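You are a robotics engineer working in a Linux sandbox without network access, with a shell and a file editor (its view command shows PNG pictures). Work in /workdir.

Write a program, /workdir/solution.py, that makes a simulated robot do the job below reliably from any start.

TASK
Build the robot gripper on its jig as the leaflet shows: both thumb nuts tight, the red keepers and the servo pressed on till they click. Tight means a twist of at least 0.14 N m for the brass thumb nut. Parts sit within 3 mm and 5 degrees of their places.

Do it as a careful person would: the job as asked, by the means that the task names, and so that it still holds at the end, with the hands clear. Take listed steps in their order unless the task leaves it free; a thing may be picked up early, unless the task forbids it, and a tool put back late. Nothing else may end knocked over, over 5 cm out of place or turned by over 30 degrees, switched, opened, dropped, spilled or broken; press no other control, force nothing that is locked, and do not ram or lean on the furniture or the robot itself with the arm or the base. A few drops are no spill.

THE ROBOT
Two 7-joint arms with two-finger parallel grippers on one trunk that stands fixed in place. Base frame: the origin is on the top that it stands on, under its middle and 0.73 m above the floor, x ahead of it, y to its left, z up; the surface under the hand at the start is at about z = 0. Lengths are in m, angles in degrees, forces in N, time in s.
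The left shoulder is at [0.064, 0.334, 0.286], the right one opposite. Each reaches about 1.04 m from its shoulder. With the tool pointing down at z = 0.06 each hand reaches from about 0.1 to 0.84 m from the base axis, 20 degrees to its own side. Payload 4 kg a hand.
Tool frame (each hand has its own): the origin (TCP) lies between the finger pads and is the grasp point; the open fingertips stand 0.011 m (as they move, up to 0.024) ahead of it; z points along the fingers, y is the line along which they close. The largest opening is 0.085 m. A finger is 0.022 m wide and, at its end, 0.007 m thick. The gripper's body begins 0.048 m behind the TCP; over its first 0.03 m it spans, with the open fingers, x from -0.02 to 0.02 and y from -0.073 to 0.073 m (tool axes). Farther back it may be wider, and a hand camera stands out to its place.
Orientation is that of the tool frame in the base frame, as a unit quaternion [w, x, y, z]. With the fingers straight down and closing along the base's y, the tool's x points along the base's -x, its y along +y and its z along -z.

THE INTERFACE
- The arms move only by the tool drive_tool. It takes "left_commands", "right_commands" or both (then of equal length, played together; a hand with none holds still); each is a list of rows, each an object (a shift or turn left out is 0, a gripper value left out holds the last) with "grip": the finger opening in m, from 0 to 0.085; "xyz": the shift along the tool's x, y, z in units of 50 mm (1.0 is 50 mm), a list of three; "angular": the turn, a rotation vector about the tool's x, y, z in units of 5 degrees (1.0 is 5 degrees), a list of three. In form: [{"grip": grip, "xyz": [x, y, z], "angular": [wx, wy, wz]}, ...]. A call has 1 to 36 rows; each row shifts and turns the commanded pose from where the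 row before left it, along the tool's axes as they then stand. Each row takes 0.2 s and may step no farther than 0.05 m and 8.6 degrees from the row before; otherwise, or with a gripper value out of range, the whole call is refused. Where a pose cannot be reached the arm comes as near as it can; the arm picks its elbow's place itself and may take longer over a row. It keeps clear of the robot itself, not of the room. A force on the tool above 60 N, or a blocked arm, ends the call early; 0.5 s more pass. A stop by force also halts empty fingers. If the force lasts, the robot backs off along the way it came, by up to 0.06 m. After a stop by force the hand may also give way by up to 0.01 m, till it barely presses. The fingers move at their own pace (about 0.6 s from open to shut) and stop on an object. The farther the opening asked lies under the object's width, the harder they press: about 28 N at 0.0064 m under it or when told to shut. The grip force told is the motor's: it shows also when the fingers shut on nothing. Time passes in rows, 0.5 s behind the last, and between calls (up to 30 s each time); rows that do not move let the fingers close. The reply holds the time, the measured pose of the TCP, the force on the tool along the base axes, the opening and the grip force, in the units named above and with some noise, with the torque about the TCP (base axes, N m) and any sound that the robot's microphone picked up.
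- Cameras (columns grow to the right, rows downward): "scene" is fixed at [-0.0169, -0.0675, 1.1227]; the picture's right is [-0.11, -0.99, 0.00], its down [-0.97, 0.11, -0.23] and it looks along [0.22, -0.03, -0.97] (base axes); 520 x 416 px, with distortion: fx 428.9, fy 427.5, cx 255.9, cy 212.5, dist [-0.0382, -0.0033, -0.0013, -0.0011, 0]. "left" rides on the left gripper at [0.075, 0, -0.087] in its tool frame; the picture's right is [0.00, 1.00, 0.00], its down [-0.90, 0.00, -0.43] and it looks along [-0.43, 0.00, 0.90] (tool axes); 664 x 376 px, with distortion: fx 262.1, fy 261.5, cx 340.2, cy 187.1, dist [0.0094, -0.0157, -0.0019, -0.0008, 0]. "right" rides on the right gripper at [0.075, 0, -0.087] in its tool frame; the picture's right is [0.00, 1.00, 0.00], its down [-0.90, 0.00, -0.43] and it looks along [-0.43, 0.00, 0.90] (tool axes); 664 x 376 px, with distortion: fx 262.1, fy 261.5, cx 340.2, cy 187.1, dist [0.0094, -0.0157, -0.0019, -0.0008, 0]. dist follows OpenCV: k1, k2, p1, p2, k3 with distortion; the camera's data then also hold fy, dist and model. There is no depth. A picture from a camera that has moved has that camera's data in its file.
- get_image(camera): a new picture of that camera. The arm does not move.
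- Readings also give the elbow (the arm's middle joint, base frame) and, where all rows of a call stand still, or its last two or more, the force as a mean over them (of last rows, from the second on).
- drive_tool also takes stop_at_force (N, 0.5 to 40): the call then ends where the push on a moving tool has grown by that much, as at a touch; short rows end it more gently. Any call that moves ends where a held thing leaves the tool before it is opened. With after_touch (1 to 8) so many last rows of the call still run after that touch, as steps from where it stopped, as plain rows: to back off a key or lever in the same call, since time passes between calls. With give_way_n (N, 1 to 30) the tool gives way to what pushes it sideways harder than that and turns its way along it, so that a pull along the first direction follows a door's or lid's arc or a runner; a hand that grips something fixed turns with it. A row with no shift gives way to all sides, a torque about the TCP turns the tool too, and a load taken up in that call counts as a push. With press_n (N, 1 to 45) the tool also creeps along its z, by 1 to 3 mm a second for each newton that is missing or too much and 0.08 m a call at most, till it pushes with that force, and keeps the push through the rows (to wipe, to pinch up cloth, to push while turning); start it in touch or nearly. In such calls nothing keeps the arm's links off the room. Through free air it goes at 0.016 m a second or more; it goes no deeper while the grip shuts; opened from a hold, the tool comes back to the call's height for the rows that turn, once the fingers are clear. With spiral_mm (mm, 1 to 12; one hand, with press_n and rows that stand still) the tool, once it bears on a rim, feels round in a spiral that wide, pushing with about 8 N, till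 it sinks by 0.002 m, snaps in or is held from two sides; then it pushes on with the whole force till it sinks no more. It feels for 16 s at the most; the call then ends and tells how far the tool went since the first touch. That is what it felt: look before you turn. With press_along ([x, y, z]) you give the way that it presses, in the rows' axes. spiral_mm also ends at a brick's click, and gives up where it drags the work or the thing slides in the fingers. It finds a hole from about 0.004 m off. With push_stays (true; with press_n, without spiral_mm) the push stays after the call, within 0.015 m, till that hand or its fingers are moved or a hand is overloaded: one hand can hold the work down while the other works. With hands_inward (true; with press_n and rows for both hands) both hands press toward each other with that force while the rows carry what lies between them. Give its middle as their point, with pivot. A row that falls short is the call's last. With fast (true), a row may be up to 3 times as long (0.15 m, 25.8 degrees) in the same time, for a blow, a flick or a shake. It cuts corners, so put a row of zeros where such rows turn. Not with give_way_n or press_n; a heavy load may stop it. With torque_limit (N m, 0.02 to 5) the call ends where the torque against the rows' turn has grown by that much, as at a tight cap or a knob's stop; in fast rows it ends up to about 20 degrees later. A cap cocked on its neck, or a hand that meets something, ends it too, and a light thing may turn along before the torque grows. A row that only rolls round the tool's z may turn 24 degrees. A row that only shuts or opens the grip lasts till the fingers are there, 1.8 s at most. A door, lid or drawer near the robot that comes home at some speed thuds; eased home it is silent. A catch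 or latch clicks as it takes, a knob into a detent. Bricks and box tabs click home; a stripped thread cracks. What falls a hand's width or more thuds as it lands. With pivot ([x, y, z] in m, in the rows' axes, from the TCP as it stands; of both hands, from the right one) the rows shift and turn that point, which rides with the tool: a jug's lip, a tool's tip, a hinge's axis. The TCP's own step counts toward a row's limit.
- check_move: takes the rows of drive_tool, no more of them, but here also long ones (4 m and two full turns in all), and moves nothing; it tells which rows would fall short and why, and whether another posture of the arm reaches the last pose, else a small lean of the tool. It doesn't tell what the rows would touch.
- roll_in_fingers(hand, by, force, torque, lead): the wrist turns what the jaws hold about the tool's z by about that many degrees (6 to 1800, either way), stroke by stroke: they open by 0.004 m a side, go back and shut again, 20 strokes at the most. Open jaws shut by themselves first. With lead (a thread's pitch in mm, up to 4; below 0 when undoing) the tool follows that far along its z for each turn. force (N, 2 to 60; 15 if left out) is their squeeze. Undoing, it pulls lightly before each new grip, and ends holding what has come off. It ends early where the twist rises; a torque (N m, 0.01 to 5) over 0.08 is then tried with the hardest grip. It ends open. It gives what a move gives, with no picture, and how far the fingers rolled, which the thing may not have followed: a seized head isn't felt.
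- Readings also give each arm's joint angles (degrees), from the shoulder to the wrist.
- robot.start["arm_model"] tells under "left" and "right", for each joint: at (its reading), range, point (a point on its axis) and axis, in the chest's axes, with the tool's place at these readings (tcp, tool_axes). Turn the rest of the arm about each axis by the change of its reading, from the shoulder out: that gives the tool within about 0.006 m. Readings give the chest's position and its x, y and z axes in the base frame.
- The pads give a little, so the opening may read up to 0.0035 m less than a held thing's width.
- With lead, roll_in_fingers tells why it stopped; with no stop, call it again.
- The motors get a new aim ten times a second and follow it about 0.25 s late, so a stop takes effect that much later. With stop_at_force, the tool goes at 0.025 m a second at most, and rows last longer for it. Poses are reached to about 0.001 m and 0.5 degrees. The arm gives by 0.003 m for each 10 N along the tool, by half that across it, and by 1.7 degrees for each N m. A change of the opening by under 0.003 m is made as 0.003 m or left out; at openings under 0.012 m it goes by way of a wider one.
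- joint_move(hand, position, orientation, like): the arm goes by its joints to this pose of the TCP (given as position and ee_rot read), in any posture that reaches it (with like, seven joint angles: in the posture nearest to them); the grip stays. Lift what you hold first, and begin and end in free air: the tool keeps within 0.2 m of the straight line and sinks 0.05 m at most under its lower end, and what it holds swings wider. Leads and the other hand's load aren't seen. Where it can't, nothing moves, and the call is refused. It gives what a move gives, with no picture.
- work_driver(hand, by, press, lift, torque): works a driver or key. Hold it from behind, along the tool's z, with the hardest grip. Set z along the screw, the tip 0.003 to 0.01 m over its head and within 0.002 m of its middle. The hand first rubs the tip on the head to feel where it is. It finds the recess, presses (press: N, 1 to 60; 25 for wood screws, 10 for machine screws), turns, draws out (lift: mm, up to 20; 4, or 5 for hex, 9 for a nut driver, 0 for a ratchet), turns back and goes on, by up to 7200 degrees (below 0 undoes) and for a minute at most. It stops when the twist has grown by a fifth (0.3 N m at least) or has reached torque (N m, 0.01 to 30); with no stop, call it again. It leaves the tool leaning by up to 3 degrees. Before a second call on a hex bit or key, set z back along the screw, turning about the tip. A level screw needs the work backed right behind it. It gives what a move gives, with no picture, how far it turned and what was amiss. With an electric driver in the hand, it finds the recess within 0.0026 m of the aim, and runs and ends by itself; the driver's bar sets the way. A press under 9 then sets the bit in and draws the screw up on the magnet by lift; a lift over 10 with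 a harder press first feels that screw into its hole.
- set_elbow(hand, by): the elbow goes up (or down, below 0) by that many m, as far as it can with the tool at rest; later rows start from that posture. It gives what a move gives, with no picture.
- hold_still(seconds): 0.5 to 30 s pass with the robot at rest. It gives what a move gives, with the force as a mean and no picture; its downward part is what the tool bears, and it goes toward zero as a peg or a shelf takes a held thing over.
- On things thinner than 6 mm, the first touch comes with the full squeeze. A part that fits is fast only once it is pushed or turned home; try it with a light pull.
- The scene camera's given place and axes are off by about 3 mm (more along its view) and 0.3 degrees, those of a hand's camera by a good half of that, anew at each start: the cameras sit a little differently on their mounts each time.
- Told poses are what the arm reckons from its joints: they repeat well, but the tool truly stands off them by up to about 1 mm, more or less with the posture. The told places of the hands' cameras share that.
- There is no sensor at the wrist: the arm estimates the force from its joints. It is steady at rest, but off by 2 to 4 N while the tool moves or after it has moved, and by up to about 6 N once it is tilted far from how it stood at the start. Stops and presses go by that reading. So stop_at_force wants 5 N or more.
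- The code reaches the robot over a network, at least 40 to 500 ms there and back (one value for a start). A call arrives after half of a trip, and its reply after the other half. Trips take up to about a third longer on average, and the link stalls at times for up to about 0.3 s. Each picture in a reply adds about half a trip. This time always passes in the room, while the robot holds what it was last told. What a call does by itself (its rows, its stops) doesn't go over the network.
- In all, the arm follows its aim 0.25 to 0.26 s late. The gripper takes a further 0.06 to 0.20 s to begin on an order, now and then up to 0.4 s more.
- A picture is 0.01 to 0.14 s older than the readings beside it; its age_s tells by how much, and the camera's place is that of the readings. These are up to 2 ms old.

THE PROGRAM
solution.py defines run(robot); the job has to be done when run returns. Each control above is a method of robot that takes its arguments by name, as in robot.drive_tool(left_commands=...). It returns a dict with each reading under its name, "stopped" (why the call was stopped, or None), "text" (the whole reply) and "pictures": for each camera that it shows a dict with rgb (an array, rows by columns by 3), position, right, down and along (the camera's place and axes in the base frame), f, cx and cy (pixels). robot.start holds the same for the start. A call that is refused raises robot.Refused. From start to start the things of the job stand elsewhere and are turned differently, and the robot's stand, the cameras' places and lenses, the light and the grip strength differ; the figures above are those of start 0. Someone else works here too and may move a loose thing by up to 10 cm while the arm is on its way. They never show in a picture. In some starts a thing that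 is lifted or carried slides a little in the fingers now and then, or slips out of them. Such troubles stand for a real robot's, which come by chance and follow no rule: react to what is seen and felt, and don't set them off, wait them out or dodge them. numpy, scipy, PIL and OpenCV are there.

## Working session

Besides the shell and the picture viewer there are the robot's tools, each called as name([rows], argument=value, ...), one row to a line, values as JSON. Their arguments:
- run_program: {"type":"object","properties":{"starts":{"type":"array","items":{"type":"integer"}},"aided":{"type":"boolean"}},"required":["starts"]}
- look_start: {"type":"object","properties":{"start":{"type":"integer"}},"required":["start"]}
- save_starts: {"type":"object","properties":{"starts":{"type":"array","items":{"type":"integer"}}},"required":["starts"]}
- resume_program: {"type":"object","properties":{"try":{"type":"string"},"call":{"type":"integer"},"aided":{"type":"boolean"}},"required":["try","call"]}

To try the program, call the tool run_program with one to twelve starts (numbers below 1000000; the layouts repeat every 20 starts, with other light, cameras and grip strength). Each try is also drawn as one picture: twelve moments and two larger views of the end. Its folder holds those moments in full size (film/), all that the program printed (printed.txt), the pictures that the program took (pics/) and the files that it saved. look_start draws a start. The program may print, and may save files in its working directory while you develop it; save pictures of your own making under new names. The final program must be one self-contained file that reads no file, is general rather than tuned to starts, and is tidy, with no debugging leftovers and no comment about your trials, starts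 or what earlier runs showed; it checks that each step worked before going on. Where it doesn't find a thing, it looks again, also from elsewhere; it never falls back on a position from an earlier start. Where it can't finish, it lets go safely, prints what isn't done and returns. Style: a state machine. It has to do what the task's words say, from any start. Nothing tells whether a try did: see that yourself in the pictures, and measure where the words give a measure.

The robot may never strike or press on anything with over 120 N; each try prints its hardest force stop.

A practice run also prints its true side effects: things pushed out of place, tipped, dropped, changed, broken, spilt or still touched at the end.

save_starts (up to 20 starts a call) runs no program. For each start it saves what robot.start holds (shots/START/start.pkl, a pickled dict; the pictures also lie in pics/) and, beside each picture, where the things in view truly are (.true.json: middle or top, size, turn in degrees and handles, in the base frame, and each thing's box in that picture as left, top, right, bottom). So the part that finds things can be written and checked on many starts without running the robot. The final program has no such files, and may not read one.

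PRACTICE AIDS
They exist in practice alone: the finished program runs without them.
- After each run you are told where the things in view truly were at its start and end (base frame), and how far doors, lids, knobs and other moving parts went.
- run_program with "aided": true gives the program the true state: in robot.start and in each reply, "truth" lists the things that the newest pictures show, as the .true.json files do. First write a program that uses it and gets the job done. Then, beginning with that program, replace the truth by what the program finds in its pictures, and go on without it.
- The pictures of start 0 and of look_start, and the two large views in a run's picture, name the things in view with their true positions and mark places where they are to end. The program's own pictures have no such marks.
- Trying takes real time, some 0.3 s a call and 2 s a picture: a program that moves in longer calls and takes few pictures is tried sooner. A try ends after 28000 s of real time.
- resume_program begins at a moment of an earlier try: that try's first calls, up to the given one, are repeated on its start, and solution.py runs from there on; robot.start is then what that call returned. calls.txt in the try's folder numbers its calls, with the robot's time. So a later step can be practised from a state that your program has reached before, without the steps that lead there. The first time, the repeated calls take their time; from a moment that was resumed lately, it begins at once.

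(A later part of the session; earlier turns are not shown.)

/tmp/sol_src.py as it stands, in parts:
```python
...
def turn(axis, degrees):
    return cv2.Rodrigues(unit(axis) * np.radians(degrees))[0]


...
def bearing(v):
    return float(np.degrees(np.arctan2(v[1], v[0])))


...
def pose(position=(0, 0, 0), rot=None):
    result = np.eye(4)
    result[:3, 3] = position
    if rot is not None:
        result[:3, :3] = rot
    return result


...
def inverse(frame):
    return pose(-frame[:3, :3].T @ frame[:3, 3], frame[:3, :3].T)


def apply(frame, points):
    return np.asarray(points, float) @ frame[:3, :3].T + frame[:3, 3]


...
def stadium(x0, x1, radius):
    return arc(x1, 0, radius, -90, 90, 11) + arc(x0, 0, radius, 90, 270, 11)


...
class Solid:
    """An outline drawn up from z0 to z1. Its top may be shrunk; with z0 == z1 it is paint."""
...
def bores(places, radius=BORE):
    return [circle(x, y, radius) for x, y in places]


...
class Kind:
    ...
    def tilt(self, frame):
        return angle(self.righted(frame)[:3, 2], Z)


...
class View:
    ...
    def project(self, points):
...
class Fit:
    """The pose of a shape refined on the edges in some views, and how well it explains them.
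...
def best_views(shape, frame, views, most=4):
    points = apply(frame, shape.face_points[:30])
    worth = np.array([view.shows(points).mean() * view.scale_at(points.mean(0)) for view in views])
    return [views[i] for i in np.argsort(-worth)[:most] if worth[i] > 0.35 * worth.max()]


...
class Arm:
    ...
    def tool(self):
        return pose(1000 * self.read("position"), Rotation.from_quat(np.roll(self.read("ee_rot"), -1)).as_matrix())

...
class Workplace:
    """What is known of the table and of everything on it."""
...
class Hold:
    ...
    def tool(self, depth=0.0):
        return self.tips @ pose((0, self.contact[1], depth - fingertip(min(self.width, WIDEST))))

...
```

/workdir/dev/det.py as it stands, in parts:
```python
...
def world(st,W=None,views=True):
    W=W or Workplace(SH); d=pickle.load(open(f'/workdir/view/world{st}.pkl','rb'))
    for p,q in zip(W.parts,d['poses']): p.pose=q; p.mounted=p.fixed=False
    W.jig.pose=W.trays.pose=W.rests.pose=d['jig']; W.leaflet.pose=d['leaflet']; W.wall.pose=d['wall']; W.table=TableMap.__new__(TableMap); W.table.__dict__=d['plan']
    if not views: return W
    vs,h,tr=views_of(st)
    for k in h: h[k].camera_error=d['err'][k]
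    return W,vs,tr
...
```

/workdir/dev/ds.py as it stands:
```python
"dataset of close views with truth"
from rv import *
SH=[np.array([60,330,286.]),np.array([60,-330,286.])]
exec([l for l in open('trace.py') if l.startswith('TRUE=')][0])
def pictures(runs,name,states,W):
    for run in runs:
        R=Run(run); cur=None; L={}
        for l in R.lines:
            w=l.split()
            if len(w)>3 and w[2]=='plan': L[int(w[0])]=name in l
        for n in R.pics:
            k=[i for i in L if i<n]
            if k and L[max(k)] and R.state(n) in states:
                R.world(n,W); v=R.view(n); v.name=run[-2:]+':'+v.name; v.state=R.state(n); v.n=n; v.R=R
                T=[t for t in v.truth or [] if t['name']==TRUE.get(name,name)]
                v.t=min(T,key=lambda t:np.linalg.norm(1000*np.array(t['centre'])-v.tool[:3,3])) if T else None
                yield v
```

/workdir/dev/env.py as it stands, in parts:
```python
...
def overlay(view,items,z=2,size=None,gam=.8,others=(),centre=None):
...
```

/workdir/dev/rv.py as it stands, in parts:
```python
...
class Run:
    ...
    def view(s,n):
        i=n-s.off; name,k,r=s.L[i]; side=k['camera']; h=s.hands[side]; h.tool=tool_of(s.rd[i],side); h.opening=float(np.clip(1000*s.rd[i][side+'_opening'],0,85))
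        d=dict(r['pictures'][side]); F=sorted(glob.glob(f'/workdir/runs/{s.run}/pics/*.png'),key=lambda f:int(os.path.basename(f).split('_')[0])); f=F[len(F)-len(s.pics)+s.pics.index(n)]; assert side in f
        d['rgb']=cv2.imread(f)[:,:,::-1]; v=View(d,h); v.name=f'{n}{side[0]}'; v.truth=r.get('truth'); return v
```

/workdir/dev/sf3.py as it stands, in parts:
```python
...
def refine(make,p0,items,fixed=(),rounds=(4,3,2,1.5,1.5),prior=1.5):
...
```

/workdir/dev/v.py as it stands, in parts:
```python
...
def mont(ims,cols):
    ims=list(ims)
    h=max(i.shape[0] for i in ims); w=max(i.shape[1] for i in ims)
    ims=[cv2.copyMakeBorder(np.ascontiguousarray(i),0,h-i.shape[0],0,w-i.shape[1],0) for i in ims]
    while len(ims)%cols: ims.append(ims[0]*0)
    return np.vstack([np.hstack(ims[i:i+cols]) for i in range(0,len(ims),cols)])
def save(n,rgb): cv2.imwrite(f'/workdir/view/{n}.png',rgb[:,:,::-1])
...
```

View /workdir/view/a.png

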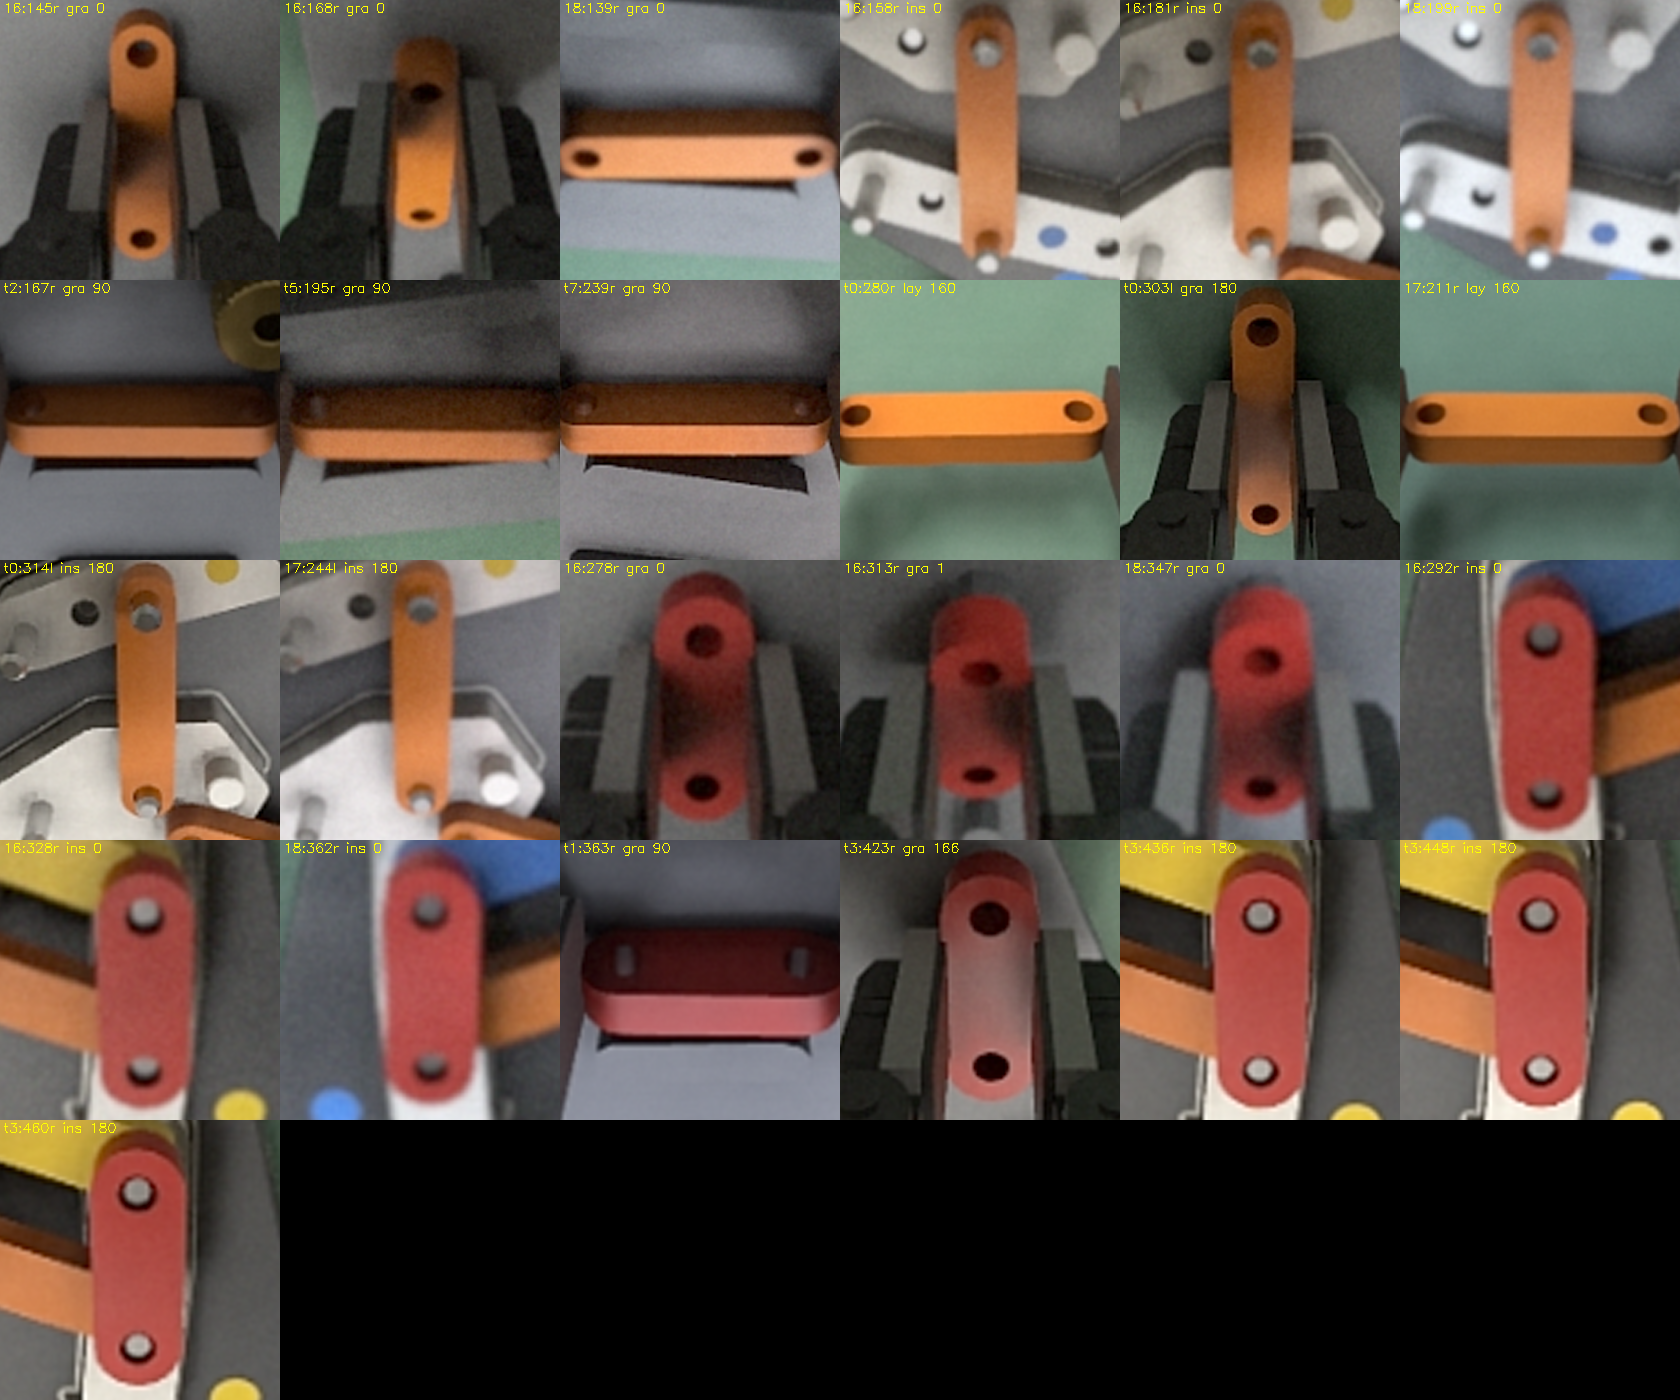

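```bash
cd /workdir/dev; python3 - <<'E'
from sf3 import *
W=Workplace(SH)
for name,span,rad,tint,L in (('orange link',48,6.25,'orange',[('017_start16',145),('017_start16',168),('017_start18',139),('016_start13',166),('016_start17',150),('016_start0',280),('016_start0',303),('016_start17',211)]),('red keeper',28.86,7.5,'red',[('017_start16',278),('017_start18',347),('017_start3',362),('017_start3',397),('017_start3',423),('017_start3',427)])):
  sh=[p for p in W.parts if p.kind.name==name][0].shape
  for run,n in L:
    R=Run(run); R.world(n,W); v=R.view(n); t=min([t for t in v.truth if name.split()[0] in t['name']],key=lambda t:np.linalg.norm(1000*np.array(t['centre'])-v.tool[:3,3])); c=1000*np.array(t['centre'])
    F=[Fit(sh,pose(c-rot@sh.centre,rot),[v],slack=(3,3,1,10,10,10)) for a in (0,90) for r in (0,-20,20) for rot in [turn(Z,bearing(v.tool[:3,1])+a)@turn(X,r)]]
    f=max(F,key=lambda f:f.score); print(run,n,t['tilt'],end=' ')
    refine(lambda p:[Solid(stadium(-span/2,span/2,p.R),0,9,tint,bores(((-span/2,0),(span/2,0)),p.r))],dict(R=rad,r=3.25),[[v,f.pose,(2,2,.5,3,3,3)]],rounds=(2,1.5,1.5))
E
```

```text
017_start16 145 0 edges [0.74]
   R=6.38,r=3.14
017_start16 168 0 edges [0.64]
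   R=6.25,r=3.08
017_start18 139 0 edges [0.72]
   R=6.34,r=2.82
016_start13 166 21 edges [0.84]
   R=6.34,r=3.11
016_start17 150 6 edges [0.88]
   R=6.23,r=3.09
016_start0 280 160 edges [0.88]
   R=6.32,r=3.17
016_start0 303 180 edges [0.8]
   R=6.27,r=3.27
016_start17 211 160 edges [0.88]
   R=6.30,r=3.12
017_start16 278 0 edges [0.74]
   R=7.54,r=3.00
017_start18 347 0 edges [0.8]
   R=7.62,r=2.91
017_start3 362 0 edges [0.75]
   R=7.57,r=3.10
017_start3 397 0 edges [0.74]
   R=7.57,r=3.11
017_start3 423 166 edges [0.73]
   R=7.50,r=3.10
017_start3 427 179 edges [0.81]
   R=7.56,r=3.09
```

```bash
cd /workdir/dev; python3 - <<'E'
from det import *
W=None; ims=[]
for st in (0,1,2,5,7,10,17,4,19):
    W,vs,tr=world(st,W)
    for p in W.parts:
        if len(p.kind.likenesses)==4 and p.kind.tilt(p.pose)>25:
            t=min(tr,key=lambda t:np.linalg.norm(1000*np.array(t['centre'])-p.centre))
            print(st,p.kind.name,'jig xy',apply(inverse(W.jig.pose),1000*np.array(t['centre'])),'up',W.jig.pose[:3,:3].T@p.pose[:3,2],{k:v for k,v in t.items() if k not in('name','centre','box')})
            v=best_views(p.shape,p.pose,vs)[0]; v.name=str(st); ims.append(overlay(v,[],3,(330,330),.7,centre=v.project(p.centre)))
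save('a',mont(ims,5))
E
cd ../runs; for r in 016_start0 016_start17 016_start1 017_start2 017_start5 017_start7; do echo $r; grep -A1 -E "part (orange link|red keeper).*tilt 90" $r/log.txt | tail -2 | cut -c1-200; done
```

```text
models 1.207458257675171
0 orange link jig xy [346.03 -67.12   2.  ] up [ 0.08 -0.96  0.27] {'size': [0.06, 0.012, 0.009], 'yaw': -85.0, 'tilt': 90, 'foot_top_z': [0.004, 0.016]}
1 red keeper jig xy [424.79  20.18   3.  ] up [-0.   -0.99  0.13] {'size': [0.015, 0.044, 0.009], 'yaw': -90.0, 'tilt': 90, 'foot_top_z': [0.004, 0.019]}
2 orange link jig xy [343.64  19.71   2.  ] up [ 0.02  1.   -0.  ] {'size': [0.06, 0.012, 0.009], 'yaw': -91.0, 'tilt': 90, 'foot_top_z': [0.004, 0.016]}
5 orange link jig xy [344.11 -28.57   2.  ] up [-0.14 -0.98  0.17] {'size': [0.06, 0.012, 0.009], 'yaw': -98.0, 'tilt': 90, 'foot_top_z': [0.004, 0.016]}
7 orange link jig xy [338.56  24.21   2.  ] up [-0.21  0.98 -0.  ] {'size': [0.06, 0.012, 0.009], 'yaw': -78.0, 'tilt': 90, 'foot_top_z': [0.004, 0.016]}
10 orange link jig xy [354.44 -31.33   2.  ] up [-0.07  1.   -0.  ] {'size': [0.06, 0.012, 0.009], 'yaw': -86.0, 'tilt': 90, 'foot_top_z': [0.004, 0.016]}
17 orange link jig xy [338.31 -68.11   2.  ] up [-0.11 -0.96  0.27] {'size': [0.06, 0.012, 0.009], 'yaw': -97.0, 'tilt': 90, 'foot_top_z': [0.004, 0.016]}
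4 red keeper jig xy [422.31 -37.43   4.  ] up [-0.01  0.65  0.76] {'size': [0.015, 0.044, 0.009], 'yaw': 0.0, 'tilt': 39, 'foot_top_z': [0.004, 0.02]}
19 orange link jig xy [354.46 -38.78   4.  ] up [-0.01  0.73  0.68] {'size': [0.06, 0.012, 0.009], 'yaw': -90.0, 'tilt': 43, 'foot_top_z': [0.004, 0.019]}
19 orange link jig xy [324.47  12.23   3.  ] up [-0.02  0.45  0.89] {'size': [0.06, 0.012, 0.009], 'yaw': -88.0, 'tilt': 28, 'foot_top_z': [0.004, 0.018]}
016_start0
222 429s part orange link ([ 251.1 -397.2   10.2] tilt 90.00) score 0.73 (true-est [ 0.9  0.2 -0.2] tilt 90)
222 429s STATE grasp
016_start17
187 461s part orange link ([ 249.4 -390.9   10.2] tilt 90.00) score 0.74 (true-est [ 1.6  1.9 -0.2] tilt 90)
187 461s STATE grasp
016_start1
359 622s part red keeper ([ 291.6 -426.5   11.5] tilt 90.00) score 0.83 (true-est [-0.6  1.5 -0.5] tilt 90)
359 622s STATE grasp
017_start2
163 286s part orange link ([ 341.2 -344.4   10.2] tilt 90.00) score 0.75 (true-est [-0.2  0.4 -0.2] tilt 90)
163 286s STATE grasp
017_start5
191 300s part orange link ([ 288.6 -296.3   10.3] tilt 90.00) score 0.67 (true-est [ 1.4  1.3 -0.3] tilt 90)
191 300s STATE grasp
017_start7
235 418s part orange link ([ 342.6 -338.4   10.3] tilt 90.00) score 0.86 (true-est [ 0.4 -0.6 -0.3] tilt 90)
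235 418s STATE grasp
```

View /workdir/view/a.png

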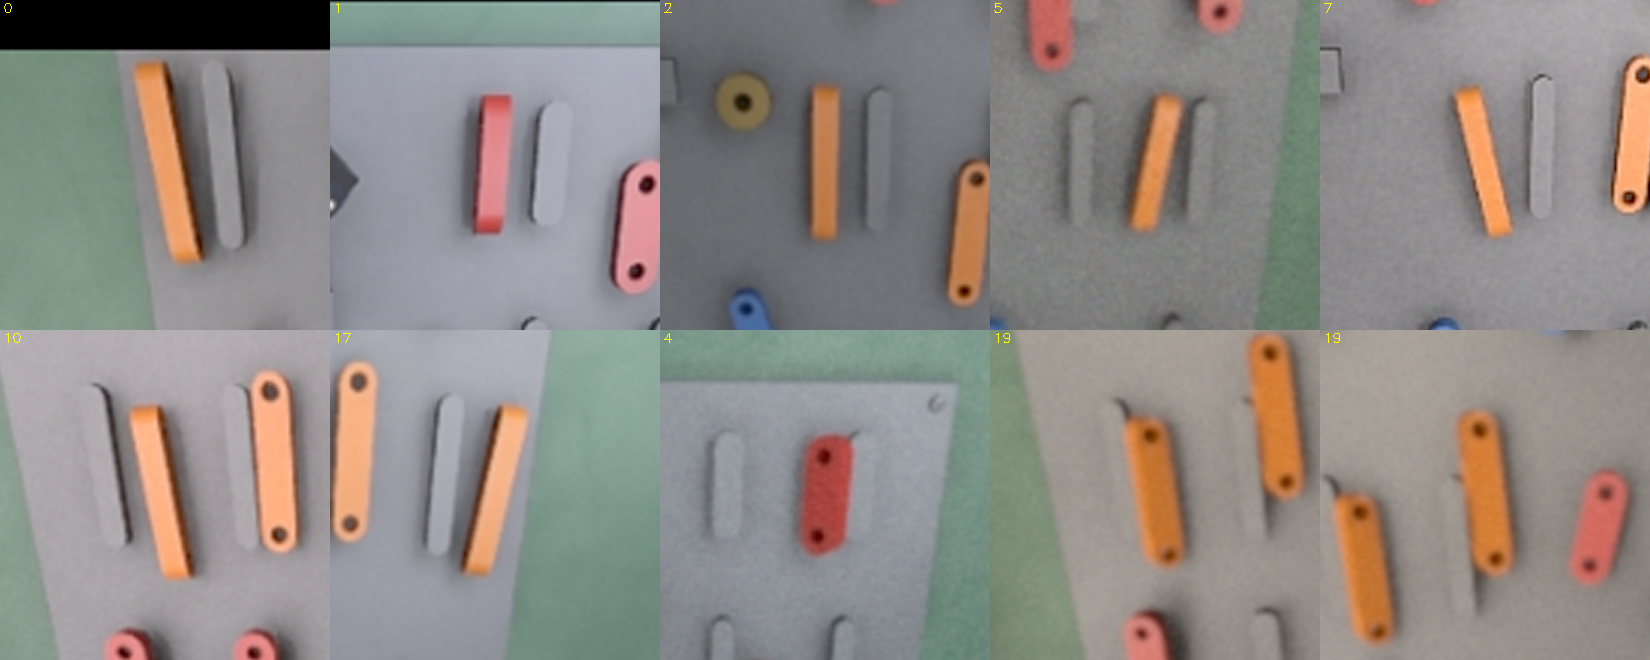

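```bash
cd /workdir; wc -l src/*.py; ls runs | tail -15; nproc; free -g
```

```text
   100 src/a_geometry.py
   200 src/b_shapes.py
    55 src/c0_gripper.py
   143 src/c1_parts.py
   110 src/c2_kinds.py
   263 src/d_vision.py
   201 src/e_search.py
   150 src/f_arm.py
   176 src/g_workplace.py
   277 src/h_planner.py
   336 src/i_machine.py
  2011 total
016_start4
016_start5
016_start7
016_start9
017_start10
017_start16
017_start18
017_start19
017_start2
017_start3
017_start4
017_start5
017_start6
017_start7
017_start9
2
               total        used        free      shared  buff/cache   available
Mem:               3           0           2           0           0           3
Swap:              0           0           0
```

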